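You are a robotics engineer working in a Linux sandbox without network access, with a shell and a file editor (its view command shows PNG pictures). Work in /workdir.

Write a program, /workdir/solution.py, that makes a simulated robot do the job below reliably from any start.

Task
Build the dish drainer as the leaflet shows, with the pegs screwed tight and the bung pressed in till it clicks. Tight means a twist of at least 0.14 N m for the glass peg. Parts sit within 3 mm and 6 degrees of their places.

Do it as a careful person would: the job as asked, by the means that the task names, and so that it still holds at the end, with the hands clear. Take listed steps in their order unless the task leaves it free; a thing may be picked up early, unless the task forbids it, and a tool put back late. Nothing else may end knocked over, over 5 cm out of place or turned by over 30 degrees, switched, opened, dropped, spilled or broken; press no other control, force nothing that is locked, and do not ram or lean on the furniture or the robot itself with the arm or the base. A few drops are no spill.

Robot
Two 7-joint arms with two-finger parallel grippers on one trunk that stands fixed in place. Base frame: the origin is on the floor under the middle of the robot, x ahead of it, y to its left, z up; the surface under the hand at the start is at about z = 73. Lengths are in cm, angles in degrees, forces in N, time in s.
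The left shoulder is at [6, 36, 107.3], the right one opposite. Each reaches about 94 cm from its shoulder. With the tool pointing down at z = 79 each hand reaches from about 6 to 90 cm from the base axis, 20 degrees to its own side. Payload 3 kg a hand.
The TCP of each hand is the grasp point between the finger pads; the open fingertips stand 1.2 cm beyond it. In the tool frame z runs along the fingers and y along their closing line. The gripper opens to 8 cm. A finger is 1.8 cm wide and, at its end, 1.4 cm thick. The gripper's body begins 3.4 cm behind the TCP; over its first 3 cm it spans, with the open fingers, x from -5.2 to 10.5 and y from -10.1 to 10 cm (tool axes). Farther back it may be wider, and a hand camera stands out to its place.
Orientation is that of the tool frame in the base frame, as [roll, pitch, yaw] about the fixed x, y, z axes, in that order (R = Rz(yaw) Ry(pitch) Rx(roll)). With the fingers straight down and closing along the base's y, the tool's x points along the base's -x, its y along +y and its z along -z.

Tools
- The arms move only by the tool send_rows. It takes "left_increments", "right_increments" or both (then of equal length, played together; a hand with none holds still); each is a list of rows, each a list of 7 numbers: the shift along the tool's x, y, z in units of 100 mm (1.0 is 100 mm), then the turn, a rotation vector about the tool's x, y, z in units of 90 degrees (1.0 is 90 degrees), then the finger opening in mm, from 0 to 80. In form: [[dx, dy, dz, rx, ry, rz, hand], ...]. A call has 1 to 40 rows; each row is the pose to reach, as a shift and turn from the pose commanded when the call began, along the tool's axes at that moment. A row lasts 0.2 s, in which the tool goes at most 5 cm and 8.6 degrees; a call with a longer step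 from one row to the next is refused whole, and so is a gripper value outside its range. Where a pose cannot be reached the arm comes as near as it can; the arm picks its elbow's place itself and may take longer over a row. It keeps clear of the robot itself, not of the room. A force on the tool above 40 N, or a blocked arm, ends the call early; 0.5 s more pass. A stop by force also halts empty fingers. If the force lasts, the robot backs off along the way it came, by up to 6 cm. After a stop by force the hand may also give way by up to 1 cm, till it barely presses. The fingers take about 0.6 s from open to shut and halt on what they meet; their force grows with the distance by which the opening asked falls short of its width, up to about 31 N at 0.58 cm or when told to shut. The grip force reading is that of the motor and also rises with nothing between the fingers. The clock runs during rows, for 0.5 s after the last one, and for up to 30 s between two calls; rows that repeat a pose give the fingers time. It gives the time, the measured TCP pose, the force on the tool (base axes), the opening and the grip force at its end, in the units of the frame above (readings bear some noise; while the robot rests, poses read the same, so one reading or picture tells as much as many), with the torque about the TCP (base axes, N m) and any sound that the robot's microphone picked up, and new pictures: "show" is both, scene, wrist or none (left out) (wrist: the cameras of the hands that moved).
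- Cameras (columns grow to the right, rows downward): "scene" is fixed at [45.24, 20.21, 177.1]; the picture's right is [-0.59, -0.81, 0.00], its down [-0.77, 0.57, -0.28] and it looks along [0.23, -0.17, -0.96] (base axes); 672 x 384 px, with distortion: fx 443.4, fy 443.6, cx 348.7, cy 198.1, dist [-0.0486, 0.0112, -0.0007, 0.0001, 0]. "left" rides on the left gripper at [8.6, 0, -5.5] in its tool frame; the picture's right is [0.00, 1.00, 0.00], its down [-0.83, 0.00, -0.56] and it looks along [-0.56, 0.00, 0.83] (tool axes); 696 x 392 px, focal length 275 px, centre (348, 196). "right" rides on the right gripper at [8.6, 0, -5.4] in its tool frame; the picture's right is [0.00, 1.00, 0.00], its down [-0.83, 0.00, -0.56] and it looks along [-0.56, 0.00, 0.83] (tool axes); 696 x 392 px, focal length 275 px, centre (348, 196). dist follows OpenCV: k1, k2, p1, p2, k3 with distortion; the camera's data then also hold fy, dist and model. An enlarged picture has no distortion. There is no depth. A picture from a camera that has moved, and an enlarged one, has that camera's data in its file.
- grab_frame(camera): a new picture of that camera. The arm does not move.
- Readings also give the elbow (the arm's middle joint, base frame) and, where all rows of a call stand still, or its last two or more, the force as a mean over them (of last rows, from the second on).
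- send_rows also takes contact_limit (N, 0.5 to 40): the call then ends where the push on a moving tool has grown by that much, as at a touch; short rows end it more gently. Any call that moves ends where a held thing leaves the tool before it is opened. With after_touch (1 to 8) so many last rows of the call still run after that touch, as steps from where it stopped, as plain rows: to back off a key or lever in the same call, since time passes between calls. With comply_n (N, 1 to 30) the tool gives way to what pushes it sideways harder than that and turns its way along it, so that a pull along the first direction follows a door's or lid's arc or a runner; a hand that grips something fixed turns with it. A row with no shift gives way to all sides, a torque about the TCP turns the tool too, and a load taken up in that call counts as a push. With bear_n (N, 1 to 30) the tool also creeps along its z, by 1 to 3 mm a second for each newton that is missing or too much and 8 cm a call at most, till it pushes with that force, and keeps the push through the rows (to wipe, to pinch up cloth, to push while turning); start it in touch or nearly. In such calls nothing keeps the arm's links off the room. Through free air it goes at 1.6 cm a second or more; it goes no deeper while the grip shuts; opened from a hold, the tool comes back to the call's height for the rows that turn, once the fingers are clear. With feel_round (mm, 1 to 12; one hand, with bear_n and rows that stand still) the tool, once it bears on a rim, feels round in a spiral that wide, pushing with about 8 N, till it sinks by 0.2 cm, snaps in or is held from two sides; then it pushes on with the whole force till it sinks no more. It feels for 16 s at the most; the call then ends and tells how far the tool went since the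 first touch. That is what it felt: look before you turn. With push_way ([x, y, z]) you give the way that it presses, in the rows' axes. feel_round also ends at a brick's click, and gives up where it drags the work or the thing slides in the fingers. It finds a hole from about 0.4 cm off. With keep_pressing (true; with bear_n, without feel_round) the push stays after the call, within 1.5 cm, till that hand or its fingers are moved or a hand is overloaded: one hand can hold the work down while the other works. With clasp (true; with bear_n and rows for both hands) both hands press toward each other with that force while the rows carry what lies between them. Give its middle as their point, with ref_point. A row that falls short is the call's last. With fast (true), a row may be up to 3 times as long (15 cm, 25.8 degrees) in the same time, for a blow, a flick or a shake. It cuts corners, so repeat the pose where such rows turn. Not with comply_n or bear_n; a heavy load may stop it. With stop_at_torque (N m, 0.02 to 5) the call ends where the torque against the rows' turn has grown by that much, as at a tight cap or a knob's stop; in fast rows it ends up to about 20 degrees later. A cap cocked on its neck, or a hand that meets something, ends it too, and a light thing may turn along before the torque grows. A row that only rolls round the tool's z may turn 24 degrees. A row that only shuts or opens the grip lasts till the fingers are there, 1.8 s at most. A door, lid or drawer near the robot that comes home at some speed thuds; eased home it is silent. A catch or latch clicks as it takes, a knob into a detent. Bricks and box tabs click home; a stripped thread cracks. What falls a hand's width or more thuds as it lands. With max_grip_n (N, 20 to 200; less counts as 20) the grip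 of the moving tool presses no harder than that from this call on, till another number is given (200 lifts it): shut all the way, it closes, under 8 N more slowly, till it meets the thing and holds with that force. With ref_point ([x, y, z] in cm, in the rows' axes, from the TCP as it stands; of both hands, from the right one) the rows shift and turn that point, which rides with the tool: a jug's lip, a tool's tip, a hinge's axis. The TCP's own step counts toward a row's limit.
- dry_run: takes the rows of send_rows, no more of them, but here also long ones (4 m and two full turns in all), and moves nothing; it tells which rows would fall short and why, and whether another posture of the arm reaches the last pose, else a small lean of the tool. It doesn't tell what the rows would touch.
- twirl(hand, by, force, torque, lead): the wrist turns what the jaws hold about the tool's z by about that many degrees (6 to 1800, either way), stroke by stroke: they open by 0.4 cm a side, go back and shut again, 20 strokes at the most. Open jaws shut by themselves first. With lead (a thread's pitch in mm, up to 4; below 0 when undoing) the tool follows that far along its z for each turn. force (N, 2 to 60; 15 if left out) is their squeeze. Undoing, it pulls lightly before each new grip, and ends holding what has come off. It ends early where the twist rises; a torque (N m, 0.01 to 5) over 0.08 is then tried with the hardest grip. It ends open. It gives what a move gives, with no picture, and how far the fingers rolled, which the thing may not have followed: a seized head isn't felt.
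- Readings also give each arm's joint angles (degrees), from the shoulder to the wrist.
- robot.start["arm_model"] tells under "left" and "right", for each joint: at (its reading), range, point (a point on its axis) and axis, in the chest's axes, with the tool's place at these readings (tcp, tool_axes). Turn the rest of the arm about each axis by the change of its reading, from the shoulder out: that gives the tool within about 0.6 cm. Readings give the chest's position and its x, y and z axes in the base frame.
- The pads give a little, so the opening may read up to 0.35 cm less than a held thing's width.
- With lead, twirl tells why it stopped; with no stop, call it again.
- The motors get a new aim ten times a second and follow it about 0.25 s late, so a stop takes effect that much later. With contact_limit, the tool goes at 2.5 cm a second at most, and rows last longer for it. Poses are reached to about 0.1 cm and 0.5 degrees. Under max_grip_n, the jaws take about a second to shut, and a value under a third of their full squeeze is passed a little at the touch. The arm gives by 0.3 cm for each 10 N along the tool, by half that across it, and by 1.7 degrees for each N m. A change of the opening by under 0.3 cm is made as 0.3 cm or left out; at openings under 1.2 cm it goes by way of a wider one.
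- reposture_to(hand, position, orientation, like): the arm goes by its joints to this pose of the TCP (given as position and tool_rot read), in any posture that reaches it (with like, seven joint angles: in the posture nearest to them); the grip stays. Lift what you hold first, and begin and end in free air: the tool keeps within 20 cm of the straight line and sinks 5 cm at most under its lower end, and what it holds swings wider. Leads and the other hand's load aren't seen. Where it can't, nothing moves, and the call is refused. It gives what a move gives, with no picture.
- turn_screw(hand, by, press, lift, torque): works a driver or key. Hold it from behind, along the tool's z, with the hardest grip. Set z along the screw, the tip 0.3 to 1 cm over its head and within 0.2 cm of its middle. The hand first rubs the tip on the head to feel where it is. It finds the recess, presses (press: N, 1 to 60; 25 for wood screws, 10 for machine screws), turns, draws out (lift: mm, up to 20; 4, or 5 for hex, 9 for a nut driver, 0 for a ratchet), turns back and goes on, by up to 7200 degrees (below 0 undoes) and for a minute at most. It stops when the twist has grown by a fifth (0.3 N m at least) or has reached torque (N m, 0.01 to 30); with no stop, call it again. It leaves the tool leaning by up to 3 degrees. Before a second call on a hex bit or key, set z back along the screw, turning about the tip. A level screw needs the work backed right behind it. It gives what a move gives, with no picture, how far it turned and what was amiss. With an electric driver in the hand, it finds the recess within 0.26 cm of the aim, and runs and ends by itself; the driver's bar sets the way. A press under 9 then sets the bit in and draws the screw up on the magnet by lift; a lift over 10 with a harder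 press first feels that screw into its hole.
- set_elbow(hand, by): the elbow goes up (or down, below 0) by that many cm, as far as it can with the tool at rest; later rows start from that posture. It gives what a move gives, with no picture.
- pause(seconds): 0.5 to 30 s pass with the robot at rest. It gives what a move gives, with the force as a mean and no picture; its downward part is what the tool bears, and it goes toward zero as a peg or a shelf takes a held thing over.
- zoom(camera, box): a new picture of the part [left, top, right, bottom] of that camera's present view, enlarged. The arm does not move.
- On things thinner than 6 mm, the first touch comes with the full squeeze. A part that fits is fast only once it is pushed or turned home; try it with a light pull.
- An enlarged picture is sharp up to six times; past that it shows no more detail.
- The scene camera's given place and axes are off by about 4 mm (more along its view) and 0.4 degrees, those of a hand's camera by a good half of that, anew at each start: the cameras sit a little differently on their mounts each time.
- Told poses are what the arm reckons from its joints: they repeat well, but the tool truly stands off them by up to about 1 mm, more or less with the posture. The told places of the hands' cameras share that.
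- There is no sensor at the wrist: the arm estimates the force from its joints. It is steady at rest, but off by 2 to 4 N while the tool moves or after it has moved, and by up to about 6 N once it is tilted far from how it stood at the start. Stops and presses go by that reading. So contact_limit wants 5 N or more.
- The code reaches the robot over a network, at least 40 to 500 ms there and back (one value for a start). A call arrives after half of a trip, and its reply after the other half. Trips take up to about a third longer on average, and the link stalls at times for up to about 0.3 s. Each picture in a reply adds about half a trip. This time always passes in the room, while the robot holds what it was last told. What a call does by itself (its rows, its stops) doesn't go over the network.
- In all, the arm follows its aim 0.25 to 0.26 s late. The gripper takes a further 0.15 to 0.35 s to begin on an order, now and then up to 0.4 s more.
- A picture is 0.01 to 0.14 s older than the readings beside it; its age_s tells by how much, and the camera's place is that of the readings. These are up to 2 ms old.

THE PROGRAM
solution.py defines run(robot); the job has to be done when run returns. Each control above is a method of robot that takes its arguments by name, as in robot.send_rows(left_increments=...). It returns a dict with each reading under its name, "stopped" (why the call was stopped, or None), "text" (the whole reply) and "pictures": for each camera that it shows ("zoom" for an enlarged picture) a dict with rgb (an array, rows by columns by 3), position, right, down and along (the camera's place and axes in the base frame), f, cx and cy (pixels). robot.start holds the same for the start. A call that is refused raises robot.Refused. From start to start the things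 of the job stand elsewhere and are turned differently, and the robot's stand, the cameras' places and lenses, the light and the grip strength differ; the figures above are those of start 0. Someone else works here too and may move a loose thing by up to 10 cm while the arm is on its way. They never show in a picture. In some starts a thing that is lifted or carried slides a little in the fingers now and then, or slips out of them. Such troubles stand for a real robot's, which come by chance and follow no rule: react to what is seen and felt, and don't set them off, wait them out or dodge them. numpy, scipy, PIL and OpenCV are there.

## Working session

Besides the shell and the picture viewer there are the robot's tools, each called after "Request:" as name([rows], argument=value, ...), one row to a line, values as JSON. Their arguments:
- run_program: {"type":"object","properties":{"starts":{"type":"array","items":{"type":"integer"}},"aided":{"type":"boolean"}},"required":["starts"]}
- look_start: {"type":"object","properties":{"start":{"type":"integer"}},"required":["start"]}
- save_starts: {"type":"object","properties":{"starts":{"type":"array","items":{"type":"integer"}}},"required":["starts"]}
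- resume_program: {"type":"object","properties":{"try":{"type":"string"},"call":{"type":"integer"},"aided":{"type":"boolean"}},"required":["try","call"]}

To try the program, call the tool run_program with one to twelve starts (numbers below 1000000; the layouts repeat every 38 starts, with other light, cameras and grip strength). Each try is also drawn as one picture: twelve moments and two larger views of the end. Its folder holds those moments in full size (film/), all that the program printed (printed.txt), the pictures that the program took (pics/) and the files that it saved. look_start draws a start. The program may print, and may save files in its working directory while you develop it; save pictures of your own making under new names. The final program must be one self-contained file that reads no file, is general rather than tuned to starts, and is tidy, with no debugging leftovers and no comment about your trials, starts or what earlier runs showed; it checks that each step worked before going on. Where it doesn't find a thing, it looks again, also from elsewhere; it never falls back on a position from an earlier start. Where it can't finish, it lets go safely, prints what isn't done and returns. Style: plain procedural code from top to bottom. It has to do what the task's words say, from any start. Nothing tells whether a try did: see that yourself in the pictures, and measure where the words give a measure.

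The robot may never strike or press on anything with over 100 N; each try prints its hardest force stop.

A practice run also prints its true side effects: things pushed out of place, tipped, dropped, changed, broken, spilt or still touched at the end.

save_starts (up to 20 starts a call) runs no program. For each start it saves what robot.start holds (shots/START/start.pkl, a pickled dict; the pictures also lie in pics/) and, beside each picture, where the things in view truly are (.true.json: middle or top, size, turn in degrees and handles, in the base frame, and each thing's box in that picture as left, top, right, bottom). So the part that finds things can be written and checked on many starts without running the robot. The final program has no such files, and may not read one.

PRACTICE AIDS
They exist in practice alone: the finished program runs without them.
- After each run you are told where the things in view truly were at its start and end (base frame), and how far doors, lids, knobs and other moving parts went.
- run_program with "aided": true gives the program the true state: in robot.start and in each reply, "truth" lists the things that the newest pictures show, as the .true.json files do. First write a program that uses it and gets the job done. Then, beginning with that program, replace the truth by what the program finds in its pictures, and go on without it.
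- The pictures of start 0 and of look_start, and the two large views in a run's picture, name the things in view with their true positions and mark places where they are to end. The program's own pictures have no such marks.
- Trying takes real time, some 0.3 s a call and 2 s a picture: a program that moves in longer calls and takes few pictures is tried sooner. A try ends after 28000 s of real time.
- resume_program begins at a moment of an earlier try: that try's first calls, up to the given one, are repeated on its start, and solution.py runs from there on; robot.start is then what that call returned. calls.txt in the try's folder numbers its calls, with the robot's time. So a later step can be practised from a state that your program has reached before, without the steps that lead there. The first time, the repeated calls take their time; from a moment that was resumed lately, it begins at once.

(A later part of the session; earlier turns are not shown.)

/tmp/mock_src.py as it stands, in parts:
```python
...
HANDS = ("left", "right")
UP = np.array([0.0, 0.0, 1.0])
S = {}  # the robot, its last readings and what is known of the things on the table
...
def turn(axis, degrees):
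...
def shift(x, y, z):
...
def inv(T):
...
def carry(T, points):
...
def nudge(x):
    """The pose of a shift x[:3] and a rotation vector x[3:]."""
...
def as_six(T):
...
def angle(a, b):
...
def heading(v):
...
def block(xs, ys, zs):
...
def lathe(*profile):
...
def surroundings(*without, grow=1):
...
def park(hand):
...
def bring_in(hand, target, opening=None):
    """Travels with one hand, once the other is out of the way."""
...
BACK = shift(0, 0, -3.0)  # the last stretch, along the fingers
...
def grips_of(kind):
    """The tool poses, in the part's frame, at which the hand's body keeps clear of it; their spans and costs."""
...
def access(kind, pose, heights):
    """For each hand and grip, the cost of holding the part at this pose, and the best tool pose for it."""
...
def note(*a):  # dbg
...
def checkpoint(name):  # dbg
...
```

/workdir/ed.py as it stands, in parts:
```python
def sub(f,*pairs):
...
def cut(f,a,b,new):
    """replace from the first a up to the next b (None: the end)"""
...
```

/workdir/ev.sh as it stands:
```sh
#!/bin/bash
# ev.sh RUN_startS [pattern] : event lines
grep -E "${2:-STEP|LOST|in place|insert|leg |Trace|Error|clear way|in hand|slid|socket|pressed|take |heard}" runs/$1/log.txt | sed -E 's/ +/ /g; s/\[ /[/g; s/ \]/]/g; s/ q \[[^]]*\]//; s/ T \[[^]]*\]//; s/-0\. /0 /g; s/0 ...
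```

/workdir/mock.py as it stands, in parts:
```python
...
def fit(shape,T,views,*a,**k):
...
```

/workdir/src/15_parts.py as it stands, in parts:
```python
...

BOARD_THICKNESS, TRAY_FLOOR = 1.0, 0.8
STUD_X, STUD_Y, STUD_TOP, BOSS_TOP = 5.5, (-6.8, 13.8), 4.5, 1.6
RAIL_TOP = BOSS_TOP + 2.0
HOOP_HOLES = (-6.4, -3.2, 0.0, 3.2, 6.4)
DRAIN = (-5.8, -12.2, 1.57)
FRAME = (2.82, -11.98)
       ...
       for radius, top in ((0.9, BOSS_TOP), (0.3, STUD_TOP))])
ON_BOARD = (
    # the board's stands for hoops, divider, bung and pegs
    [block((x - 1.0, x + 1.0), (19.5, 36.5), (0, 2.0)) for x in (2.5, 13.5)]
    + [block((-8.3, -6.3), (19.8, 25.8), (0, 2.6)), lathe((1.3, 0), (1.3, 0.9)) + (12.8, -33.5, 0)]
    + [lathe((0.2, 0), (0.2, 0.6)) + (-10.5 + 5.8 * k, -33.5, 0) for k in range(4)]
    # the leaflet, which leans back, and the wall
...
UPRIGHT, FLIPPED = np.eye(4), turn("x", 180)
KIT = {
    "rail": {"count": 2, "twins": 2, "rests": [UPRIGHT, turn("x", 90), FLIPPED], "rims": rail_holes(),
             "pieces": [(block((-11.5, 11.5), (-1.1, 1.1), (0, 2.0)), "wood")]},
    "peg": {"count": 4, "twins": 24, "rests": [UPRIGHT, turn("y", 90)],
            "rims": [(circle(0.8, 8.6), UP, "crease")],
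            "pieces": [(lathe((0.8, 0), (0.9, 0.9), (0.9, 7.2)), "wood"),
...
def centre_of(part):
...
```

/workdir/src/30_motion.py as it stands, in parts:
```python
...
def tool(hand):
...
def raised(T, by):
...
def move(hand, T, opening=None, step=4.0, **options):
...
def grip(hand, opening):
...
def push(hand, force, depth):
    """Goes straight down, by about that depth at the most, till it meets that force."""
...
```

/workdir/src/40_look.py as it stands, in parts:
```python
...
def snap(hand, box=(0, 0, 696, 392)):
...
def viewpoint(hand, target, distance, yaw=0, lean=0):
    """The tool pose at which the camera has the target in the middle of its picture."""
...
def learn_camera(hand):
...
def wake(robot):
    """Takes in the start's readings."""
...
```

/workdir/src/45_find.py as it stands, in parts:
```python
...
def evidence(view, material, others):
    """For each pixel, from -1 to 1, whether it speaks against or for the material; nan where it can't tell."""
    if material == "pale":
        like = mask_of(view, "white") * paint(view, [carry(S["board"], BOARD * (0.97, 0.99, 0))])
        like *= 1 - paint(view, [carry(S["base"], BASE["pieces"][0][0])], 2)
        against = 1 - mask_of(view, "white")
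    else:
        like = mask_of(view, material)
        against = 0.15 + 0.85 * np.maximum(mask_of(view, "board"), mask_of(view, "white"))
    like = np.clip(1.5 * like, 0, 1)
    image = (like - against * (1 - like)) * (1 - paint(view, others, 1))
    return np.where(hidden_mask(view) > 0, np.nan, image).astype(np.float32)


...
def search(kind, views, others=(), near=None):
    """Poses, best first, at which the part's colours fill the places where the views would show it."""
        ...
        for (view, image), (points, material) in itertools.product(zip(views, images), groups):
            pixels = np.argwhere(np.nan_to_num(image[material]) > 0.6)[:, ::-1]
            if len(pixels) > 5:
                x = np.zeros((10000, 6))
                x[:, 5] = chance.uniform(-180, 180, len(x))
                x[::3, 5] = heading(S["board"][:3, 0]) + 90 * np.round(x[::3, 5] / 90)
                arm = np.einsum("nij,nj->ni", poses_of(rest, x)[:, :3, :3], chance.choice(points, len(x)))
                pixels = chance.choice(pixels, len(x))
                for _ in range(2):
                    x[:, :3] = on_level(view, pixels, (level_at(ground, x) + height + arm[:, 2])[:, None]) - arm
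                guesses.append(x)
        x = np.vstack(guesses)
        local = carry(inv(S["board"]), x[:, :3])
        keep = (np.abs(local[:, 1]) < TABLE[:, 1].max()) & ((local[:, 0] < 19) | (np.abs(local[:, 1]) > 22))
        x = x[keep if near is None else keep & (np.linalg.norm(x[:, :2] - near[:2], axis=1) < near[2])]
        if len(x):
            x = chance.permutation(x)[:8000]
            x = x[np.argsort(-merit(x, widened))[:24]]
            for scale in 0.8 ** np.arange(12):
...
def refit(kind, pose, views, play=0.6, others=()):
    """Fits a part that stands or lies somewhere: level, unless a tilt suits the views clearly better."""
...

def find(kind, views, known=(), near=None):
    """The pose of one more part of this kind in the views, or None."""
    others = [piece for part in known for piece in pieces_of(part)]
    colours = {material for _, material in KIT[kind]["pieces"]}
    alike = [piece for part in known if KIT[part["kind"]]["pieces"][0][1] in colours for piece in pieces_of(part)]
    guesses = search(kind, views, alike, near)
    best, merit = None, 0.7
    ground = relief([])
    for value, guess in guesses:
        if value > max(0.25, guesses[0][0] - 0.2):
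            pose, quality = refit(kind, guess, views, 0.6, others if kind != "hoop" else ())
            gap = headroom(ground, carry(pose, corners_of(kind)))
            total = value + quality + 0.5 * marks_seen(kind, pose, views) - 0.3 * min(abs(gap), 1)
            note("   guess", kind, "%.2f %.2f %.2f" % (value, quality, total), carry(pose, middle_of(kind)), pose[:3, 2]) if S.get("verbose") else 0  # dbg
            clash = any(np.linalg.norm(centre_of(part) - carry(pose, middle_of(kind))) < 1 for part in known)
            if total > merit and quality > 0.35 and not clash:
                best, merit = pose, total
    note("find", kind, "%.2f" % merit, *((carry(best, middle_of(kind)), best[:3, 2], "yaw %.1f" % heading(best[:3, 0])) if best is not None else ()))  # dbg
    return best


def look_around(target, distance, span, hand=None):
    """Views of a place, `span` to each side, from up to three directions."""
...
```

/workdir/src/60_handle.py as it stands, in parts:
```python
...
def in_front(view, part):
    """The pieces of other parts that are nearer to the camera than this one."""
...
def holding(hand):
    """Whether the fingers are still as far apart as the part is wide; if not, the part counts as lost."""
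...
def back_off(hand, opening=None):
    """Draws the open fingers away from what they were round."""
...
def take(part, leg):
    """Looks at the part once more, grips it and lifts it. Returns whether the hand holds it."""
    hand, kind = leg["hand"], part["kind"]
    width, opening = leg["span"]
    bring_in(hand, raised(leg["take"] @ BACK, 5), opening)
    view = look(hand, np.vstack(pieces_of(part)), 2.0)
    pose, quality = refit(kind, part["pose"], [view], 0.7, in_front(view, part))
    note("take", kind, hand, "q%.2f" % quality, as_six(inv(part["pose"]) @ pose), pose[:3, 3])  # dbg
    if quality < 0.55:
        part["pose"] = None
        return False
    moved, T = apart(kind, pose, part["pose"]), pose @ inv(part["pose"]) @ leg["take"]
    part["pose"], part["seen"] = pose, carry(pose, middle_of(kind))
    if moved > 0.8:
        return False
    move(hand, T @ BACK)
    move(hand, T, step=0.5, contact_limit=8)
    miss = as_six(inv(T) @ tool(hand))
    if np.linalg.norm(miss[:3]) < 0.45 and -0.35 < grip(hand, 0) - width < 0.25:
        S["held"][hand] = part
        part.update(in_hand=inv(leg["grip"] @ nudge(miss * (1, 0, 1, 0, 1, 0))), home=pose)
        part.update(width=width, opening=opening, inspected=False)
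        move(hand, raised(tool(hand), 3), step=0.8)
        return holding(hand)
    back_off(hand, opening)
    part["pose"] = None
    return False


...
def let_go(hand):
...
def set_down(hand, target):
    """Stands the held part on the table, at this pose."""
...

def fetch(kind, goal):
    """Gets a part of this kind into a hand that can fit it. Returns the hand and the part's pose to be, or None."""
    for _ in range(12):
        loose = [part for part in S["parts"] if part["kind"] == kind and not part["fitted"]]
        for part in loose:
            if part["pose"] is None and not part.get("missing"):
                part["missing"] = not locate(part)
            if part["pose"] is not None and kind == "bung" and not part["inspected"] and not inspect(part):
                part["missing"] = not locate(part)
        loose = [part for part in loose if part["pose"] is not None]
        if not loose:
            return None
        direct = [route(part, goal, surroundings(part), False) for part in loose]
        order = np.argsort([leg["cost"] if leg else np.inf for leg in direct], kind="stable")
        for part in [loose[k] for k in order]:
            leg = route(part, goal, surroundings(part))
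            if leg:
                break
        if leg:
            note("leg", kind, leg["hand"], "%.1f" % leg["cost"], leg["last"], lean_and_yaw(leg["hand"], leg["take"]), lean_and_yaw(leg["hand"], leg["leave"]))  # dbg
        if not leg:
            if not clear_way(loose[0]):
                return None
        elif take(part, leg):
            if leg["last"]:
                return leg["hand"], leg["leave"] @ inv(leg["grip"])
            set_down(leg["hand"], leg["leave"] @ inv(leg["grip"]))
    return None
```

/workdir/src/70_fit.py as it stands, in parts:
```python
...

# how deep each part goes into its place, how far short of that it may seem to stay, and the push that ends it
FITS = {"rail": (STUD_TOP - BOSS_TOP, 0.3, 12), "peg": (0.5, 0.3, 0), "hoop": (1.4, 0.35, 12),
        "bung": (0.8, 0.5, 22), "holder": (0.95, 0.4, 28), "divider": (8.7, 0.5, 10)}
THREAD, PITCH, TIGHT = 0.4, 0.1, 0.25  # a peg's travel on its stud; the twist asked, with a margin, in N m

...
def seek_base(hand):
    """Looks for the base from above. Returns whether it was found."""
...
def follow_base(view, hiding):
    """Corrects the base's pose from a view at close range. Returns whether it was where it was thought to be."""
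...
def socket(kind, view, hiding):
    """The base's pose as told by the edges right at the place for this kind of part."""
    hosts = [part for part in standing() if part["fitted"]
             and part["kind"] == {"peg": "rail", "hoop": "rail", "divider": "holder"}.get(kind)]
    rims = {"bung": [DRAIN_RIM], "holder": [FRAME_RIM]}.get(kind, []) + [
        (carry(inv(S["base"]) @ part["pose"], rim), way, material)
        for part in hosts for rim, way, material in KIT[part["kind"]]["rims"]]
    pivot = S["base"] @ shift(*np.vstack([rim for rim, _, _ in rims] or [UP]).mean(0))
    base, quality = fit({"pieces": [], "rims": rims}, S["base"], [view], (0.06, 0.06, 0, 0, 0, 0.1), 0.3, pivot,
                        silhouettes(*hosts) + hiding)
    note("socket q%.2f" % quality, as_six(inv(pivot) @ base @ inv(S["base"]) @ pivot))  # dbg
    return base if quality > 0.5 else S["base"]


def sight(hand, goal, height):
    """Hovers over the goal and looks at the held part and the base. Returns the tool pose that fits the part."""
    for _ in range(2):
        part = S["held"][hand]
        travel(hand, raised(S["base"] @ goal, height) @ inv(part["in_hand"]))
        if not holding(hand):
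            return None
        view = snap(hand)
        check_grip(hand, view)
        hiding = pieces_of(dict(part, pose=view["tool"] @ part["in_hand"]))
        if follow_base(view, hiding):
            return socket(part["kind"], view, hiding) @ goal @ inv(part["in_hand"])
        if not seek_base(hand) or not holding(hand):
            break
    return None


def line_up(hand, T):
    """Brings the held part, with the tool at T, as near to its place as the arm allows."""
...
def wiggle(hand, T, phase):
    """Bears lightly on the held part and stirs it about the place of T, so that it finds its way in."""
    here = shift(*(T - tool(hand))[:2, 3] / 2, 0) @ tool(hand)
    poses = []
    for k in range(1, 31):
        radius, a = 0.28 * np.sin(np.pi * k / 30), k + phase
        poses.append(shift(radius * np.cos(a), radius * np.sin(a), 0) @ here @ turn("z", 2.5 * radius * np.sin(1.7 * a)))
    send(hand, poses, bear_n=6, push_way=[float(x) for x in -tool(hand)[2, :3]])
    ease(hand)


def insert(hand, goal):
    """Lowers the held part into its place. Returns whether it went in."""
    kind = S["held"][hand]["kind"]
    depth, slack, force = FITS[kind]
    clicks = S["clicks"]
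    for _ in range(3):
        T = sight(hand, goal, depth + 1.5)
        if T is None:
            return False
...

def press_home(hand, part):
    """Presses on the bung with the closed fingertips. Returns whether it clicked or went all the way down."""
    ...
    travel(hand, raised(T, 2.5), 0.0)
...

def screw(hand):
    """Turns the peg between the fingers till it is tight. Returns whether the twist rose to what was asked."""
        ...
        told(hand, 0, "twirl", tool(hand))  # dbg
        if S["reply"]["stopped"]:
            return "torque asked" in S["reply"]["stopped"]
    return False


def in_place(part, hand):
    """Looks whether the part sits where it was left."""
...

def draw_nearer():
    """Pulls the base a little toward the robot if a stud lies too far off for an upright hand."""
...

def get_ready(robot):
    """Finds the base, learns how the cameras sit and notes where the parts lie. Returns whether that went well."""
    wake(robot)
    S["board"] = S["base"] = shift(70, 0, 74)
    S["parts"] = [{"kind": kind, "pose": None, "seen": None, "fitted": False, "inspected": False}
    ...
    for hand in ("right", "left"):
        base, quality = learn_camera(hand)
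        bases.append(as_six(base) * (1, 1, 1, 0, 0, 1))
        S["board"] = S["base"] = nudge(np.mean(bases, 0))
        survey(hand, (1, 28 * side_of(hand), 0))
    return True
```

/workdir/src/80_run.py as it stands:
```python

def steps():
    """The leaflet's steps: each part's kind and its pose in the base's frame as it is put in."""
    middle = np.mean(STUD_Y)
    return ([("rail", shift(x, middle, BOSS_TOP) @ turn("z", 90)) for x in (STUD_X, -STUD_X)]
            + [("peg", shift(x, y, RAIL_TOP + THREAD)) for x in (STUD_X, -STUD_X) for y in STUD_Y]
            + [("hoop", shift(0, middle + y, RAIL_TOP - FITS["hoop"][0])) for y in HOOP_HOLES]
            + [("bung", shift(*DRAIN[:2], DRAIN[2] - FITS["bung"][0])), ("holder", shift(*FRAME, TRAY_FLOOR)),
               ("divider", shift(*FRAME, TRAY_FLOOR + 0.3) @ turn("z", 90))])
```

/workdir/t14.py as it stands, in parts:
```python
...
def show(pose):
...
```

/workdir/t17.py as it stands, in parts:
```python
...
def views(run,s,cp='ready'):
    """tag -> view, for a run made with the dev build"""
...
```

View /tmp/m.png

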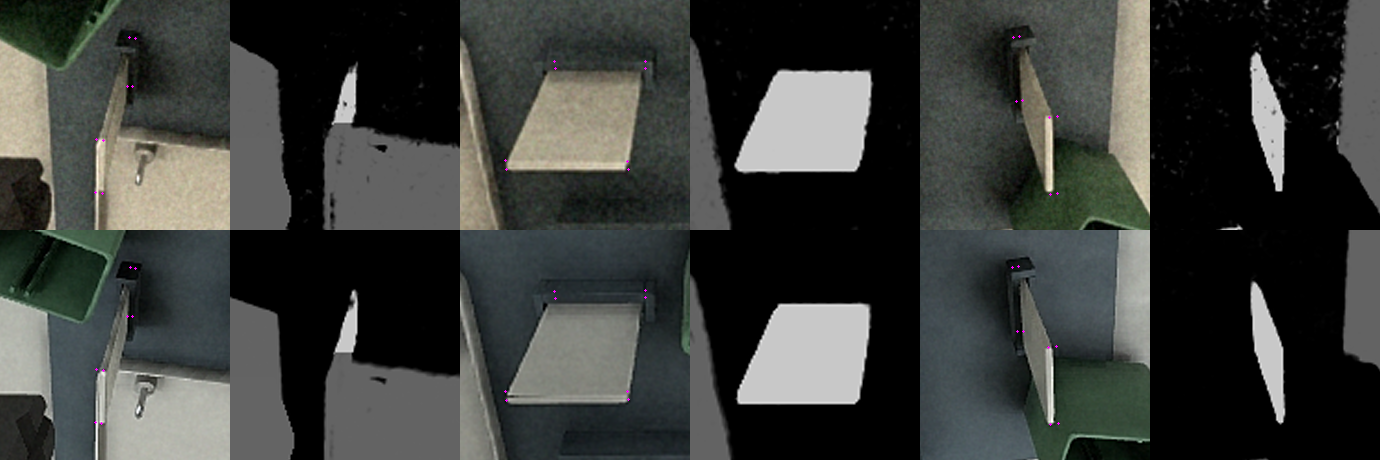

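```bash
cd /workdir
python3 - <<'E'
from ed import *
sub('15_parts.py','BOARD_THICKNESS, TRAY_FLOOR = 1.0, 0.8','BOARD_THICKNESS, TRAY_FLOOR = 1.0, 0.6',
'''ON_BOARD = (
    # the board's stands for hoops, divider, bung and pegs
    [block((x - 1.0, x + 1.0), (19.5, 36.5), (0, 2.0)) for x in (2.5, 13.5)]
    + [block((-8.3, -6.3), (19.8, 25.8), (0, 2.6)), lathe((1.3, 0), (1.3, 0.9)) + (12.8, -33.5, 0)]
''','''STANDS = {"hoop": [block((x - 1.0, x + 1.0), (19.5, 36.5), (0, 2.0)) for x in (2.5, 13.5)],
          "divider": [block((-8.3, -6.3), (19.8, 25.8), (0, 2.6))],
          "bung": [lathe((1.3, 0), (1.3, 0.9)) + (12.8, -33.5, 0)]}
ON_BOARD = (
    sum(STANDS.values(), [])
    # the pins on which the pegs stand
''')
sub('45_find.py','''    guesses = search(kind, views, alike, near)
''','''    guesses = search(kind, views, alike + stand_of(kind), near)
''','''others if kind != "hoop" else ())''','''(others if kind != "hoop" else []) + stand_of(kind))''',
'''def find(kind,''','''def stand_of(kind):
    """The stand that hides the divider's lower end."""
    return [carry(S["board"], piece) for piece in STANDS[kind]] if kind == "divider" else []


def find(kind,''')
sub('60_handle.py','''    pose, quality = refit(kind, part["pose"], [view], 0.7, in_front(view, part))
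''','''    pose, quality = fit(KIT[kind], part["pose"], [view], (0.5, 0.5, 0.02, 0.2, 0.2, 3), 0.7, shift(*centre_of(part)),
                        in_front(view, part) + stand_of(kind))
''','''def fetch(kind, goal):
    """Gets a part of this kind into a hand that can fit it. Returns the hand and the part's pose to be, or None."""
    for _ in range(12):
        loose = [part for part in S["parts"] if part["kind"] == kind and not part["fitted"]]
        for part in loose:''','''def fetch(parts, goal):
    """Gets one of these like parts into a hand that can fit it. Returns the hand and the part's pose to be, or None."""
    kind = parts[0]["kind"]
    for _ in range(12):
        for part in parts:''','''loose = [part for part in loose if part["pose"] is not None]''','''loose = [part for part in parts if part["pose"] is not None]''')
cut('70_fit.py','# how deep each','THREAD','''# how deep each part goes into its place, how far short of that it may seem to stay, and the push that ends it
FITS = {"rail": (STUD_TOP - BOSS_TOP, 0.3, 12), "peg": (0.5, 0.3, 0), "hoop": (1.4, 0.35, 10),
        "bung": (0.8, 0.45, 22), "holder": (1.15, 0.45, 0), "divider": (8.6, 0.5, 0)}
''')
sub('70_fit.py','''    """The base's pose as told by the edges right at the place for this kind of part."""''','''    """The base's pose as told by the edges right at the place for this kind of part, and how well they show."""''',
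'''    return base if quality > 0.5 else S["base"]
''','''    return base if quality > 0.5 else S["base"], quality
''','''    for _ in range(2):
        part = S["held"][hand]
        travel''','''    for sought in (False, True):
        part = S["held"][hand]
        travel''','''        if follow_base(view, hiding):
            return socket(part["kind"], view, hiding) @ goal @ inv(part["in_hand"])
''','''        there = follow_base(view, hiding)
        base, quality = socket(part["kind"], view, hiding)
        if there or sought or quality > 0.8:
            return base @ goal @ inv(part["in_hand"])
''')
cut('70_fit.py','def insert(','def press_home(','''def lower(hand, level):
    """Goes down a little past this level, or till the held part meets something."""
    way = tool(hand)[2, 3] - level + 0.4
    move(hand, raised(tool(hand), -way), step=0.15 if way < 5 else 0.25, contact_limit=7)


def corner_first(hand, T):
    """Dips a corner of the holder into the frame, slides it into the frame's corner, and lets the rest follow."""
    corner = shift(*carry(T @ S["held"][hand]["in_hand"], (0, 0, 0))) @ S["base"] @ shift(-4.2, 2.8, 0)
    corner[:3, 3] -= S["base"][:3, 3]
    tilt = nudge([0, 0, 0, -4, -3, 0])

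    def held(inward, height, lean):
        return corner @ shift(inward, -inward, height) @ lean @ inv(corner) @ T

    depth = FITS["holder"][0]
    line_up(hand, held(0.35, depth + 0.3, tilt))
    lower(hand, held(0, depth - 0.35, tilt)[2, 3])
    height = tool(hand)[2, 3] - held(0, 0, tilt)[2, 3]
    note("insert corner dipped %.2f" % (depth - height))  # dbg
    move(hand, held(-0.25, height + 0.03, tilt), step=0.15, contact_limit=10)
    lower(hand, held(0, 0.4, tilt)[2, 3])
    height = tool(hand)[2, 3] - held(0, 0, tilt)[2, 3]
    note("insert corner dipped %.2f" % (depth - height))  # dbg
    move(hand, held(-0.1, height + 0.1, UPRIGHT), step=0.2, contact_limit=10)


def insert(hand, goal):
    """Lowers the held part into its place, stirring it where it catches. Returns whether it went in."""
    kind = S["held"][hand]["kind"]
    depth, slack, force = FITS[kind]
    clicks = S["clicks"]
    for _ in range(3):
        T = sight(hand, goal, depth + 1.5)
        if T is None:
            return False

        def short():
            return tool(hand)[2, 3] - T[2, 3]

        if kind == "holder":
            corner_first(hand, T)
        else:
            line_up(hand, raised(T, depth + 0.3))
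        for phase in range(4):
            if phase:
                wiggle(hand, T, 2 * phase)
                note("insert wiggled", "short %.2f" % short())  # dbg
            if short() > (slack if phase else 0) and (phase == 0 or kind in ("rail", "divider")):
                lower(hand, T[2, 3])
            note("insert", kind, "short %.2f" % short(), "of", depth)  # dbg
            if force and (short() < slack or kind == "bung"):
                push(hand, force, max(short(), 0))
                note("insert pushed", "short %.2f" % short(), S["clicks"])  # dbg
            if not holding(hand):
                return False
            if short() < slack or S["clicks"] > clicks:
                return True
        move(hand, raised(T, depth + 1.5), step=0.8)
        if not holding(hand):
            return False
    return False


''')
sub('70_fit.py','''    for k in range(1, 31):
        radius, a = 0.28 * np.sin(np.pi * k / 30), k + phase''','''    for k in range(1, 25):
        radius, a = 0.28 * np.sin(np.pi * k / 24), k + phase''',
'''        if S["reply"]["stopped"]:
            return "torque asked" in S["reply"]["stopped"]
''','''        if "torque asked" in (S["reply"]["stopped"] or ""):
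            return True
''')
cut('70_fit.py','def in_place(','def draw_nearer(','''def as_seen(part, views):
    """The pose of a part in its place as the views show it, sunk or leaning, and how well it shows."""
    kind, place = part["kind"], part["pose"]
    sunk = [carry(place, np.minimum(corners, (99, 99, FITS[kind][0]))) for corners, _ in KIT[kind]["pieces"]
            if kind in ("hoop", "divider") and corners[:, 2].min() < FITS[kind][0]]
    spread = (0.03, 0.03, 0.2, 1.5, 0.2, 0.3) if kind == "hoop" else (0.03, 0.03, 0.2, 0.5, 0.5, 0.5)
    pose, quality = fit(KIT[kind], place, views, spread, 0.8, place, in_front(views[0], part) + sunk)
    note("in place", kind, "q%.2f" % quality, as_six(inv(place) @ pose))  # dbg
    return pose, quality


def in_place(part, hand):
    """Looks whether the part sits in its place: at once, and in doubt again from several sides."""
    def sits(views):
        pose, quality = as_seen(part, views)
        off = as_six(inv(part["pose"]) @ pose)
        return quality > 0.5 and np.hypot(*off[:2]) < 0.4 and off[2] < 0.3 and np.linalg.norm(off[3:]) < 6

    view = snap(hand)
    follow_base(view, [])
    if sits([view]):
        return True
    seek_base(hand)
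    return sum(sits([view]) for view in look_around(centre_of(part), 24, 9, hand)) > 1


def install(kind, goal):
    """Fetches a part of this kind and fits it at the goal, a pose in the base's frame. Returns whether it sits."""
    parts = [part for part in S["parts"] if part["kind"] == kind and not part["fitted"]]
    for _ in range(S.get("tries", 5)):
        got = fetch(parts, S["base"] @ goal)
        if got is None:
            return False
        hand, turned = got[0], inv(S["base"]) @ got[1]
        part = S["held"][hand]
        if insert(hand, turned):
            fast = kind == "peg" and screw(hand)
            let_go(hand)
            part["pose"], part["fitted"] = S["base"] @ raised(turned, -THREAD * (kind == "peg")), True
            fast = fast or (kind == "bung" and press_home(hand, part))
            if fast or (kind != "bung" and in_place(part, hand)):
                return True
            part["pose"], part["fitted"] = None, False
        elif holding(hand):
            set_down(hand, part["home"])
        parts = [part]
    return False


def straighten(hoop, pose):
    """Takes a leaning hoop by its top and stands it upright in its holes."""
    costs, tools = access("hoop", hoop["pose"], surroundings(hoop))
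    h, g = np.unravel_index(np.argmin(costs + grips_of("hoop")[2]), costs.shape)
    hand, upright = HANDS[h], tools[h, g]
    leaning = shift(*(pose @ inv(hoop["pose"]) @ upright - upright)[:3, 3]) @ upright
    bring_in(hand, raised(leaning @ BACK, 1), 2.0)
    move(hand, leaning @ BACK)
    move(hand, leaning, step=0.5, contact_limit=8)
    grip(hand, 0)
    move(hand, shift(*(upright - leaning)[:3, 3]) @ tool(hand), step=0.2, contact_limit=8)
    back_off(hand, 2.0)


def hoops_upright():
    """Looks along the hoops and straightens those that lean. Returns whether all stand upright."""
    hoops = [part for part in S["parts"] if part["kind"] == "hoop"]
    for attempt in range(4):
        target = np.mean([centre_of(hoop) for hoop in hoops], 0)
        hand = min(HANDS, key=lambda h: np.linalg.norm(target - S["shoulder"][h]))
        bring_in(hand, viewpoint(hand, target, 26, heading(S["base"][:3, 0]), 8), 8.0)
        view = snap(hand)
        follow_base(view, [])
        seen = [(hoop, *as_seen(hoop, [view])) for hoop in hoops]
        leaning = [(hoop, pose) for hoop, pose, quality in seen if quality > 0.5 and angle(pose[:3, 2], UP) > 2.6]
        if not leaning or attempt == 3:
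            return not leaning
        for hoop, pose in leaning:
            straighten(hoop, pose)


''')
sub('70_fit.py','''        base, quality = learn_camera(hand)
''','''        base, quality = learn_camera(hand)
        if quality < 0.6 and seek_base(hand):
            base, quality = learn_camera(hand)
        if quality < 0.4:
            return False
''')
cut('80_run.py','def steps(',None,'''def steps():
    """The leaflet's steps: each part's kind and its pose in the base's frame as it is put in."""
    middle = np.mean(STUD_Y)
    return ([("rail", shift(x, middle, BOSS_TOP) @ turn("z", 90)) for x in (STUD_X, -STUD_X)]
            + [("peg", shift(x, y, RAIL_TOP + THREAD)) for x in (STUD_X, -STUD_X) for y in STUD_Y]
            + [("hoop", shift(0, middle + y, RAIL_TOP - FITS["hoop"][0])) for y in HOOP_HOLES]
            + [("bung", shift(*DRAIN[:2], DRAIN[2] - FITS["bung"][0])), ("holder", shift(*FRAME, TRAY_FLOOR)),
               ("divider", shift(*FRAME, TRAY_FLOOR + 0.4) @ turn("z", 90))])


def build(to_do):
    """Works the steps off the list. Returns what stopped it, or None."""
    if not get_ready():
        return "the base was not found"
    checkpoint("ready")  # dbg
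    draw_nearer()
    while to_do:
        kind, goal = to_do[0]
        if not install(kind, goal):
            return f"the next {kind} could not be found or fitted"
        to_do.pop(0)
        note("STEP", 13 - len(to_do), kind); checkpoint("s%d" % (13 - len(to_do)))  # dbg
    return None if hoops_upright() else "a hoop still leans"


def clear_hands():
    for hand in HANDS:
        if holding(hand):
            set_down(hand, S["held"][hand]["home"])
        park(hand)


def run(robot):
    wake(robot)
    to_do = steps()
    try:
        trouble = build(to_do)
    except robot.Refused as refusal:
        trouble = f"a move was refused: {refusal}"
    if trouble:
        print(f"Not finished: {trouble}. Still to fit: {', '.join(kind for kind, _ in to_do) or 'nothing'}.")
    else:
        print("The dish drainer is built.")
    clear_hands()
''')
sub('70_fit.py','def get_ready(robot):','def get_ready():','''    wake(robot)
    S["board"]''','''    S["board"]''')
E
cat > efull.py <<'E'
_run=run
def run(robot):
    try: _run(robot)
    except Exception:
        note(traceback.format_exc()); print(traceback.format_exc()[-200:])
E
sed -i 's/get_ready(robot)/wake(robot); get_ready()/' e9.py
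python3 t28.py | grep -v "^[-0]"; for s in 0 12; do timeout 500 python3 mock.py $s efull.py && grep -E "STEP|Error|corner" /tmp/mock/log.txt | tr '\n' ';'; done
```

```text
find divider 0.70
   guess divider 0.27 0.86 1.13 [59.3  26.29 79.01] [ 0. -0.  1.]
find divider 1.13 [59.3  26.29 79.01] [ 0. -0.  1.] yaw 90.1
Not finished: the next bung could not be found or fitted. Still to fit: bung, holder, divider.
sim 547 s, calls 255, cpu 23 s strained rows: 0
62.7 #54 STEP 0 rail;87.0 #69 STEP 1 rail;154.5 #82 STEP 2 peg;240.0 #110 STEP 3 peg;308.9 #124 STEP 4 peg;377.3 #137 STEP 5 peg;402.0 #155 STEP 6 hoop;424.3 #171 STEP 7 hoop;446.0 #186 STEP 8 hoop;467.1 #201 STEP 9 hoop;488.0 #216 STEP 10 hoop;Not finished: the next peg could not be found or fitted. Still to fit: peg, peg, peg, peg, hoop, hoop, hoop, hoop, hoop, bung, holder, divider.
sim 155 s, calls 116, cpu 12 s strained rows: 0
72.8 #61 STEP 0 rail;118.2 #90 STEP 1 rail;
```

```bash
cd /workdir; ls; wc -l src/*.py
```

```text
build.py
e1.py
e2.py
e3.py
e4.py
e5.py
e6.py
e7.py
e8.py
e9.py
ed.py
efull.py
ev.sh
geo.py
lg.sh
lib0.py
lib1.py
mock.py
mont.py
pics
runs
shots
solution.py
src
start0
t1.py
t10.py
t11.py
t12.py
t13.py
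t14.py
t15.py
t16.py
t17.py
t18.py
t19.py
t2.py
t20.py
t21.py
t22.py
t23.py
t24.py
t25.py
t26.py
t27.py
t28.py
t3.py
t4.py
t5.py
t6.py
t7.py
t8.py
t9.py
v
   93 src/10_head.py
  118 src/15_parts.py
  247 src/20_vision.py
  129 src/30_motion.py
  113 src/35_room.py
  123 src/40_look.py
  233 src/45_find.py
   93 src/50_plan.py
  143 src/60_handle.py
  302 src/70_fit.py
   46 src/80_run.py
   18 src/90_dbg.py
    6 src/91_dev.py
 1664 total
```

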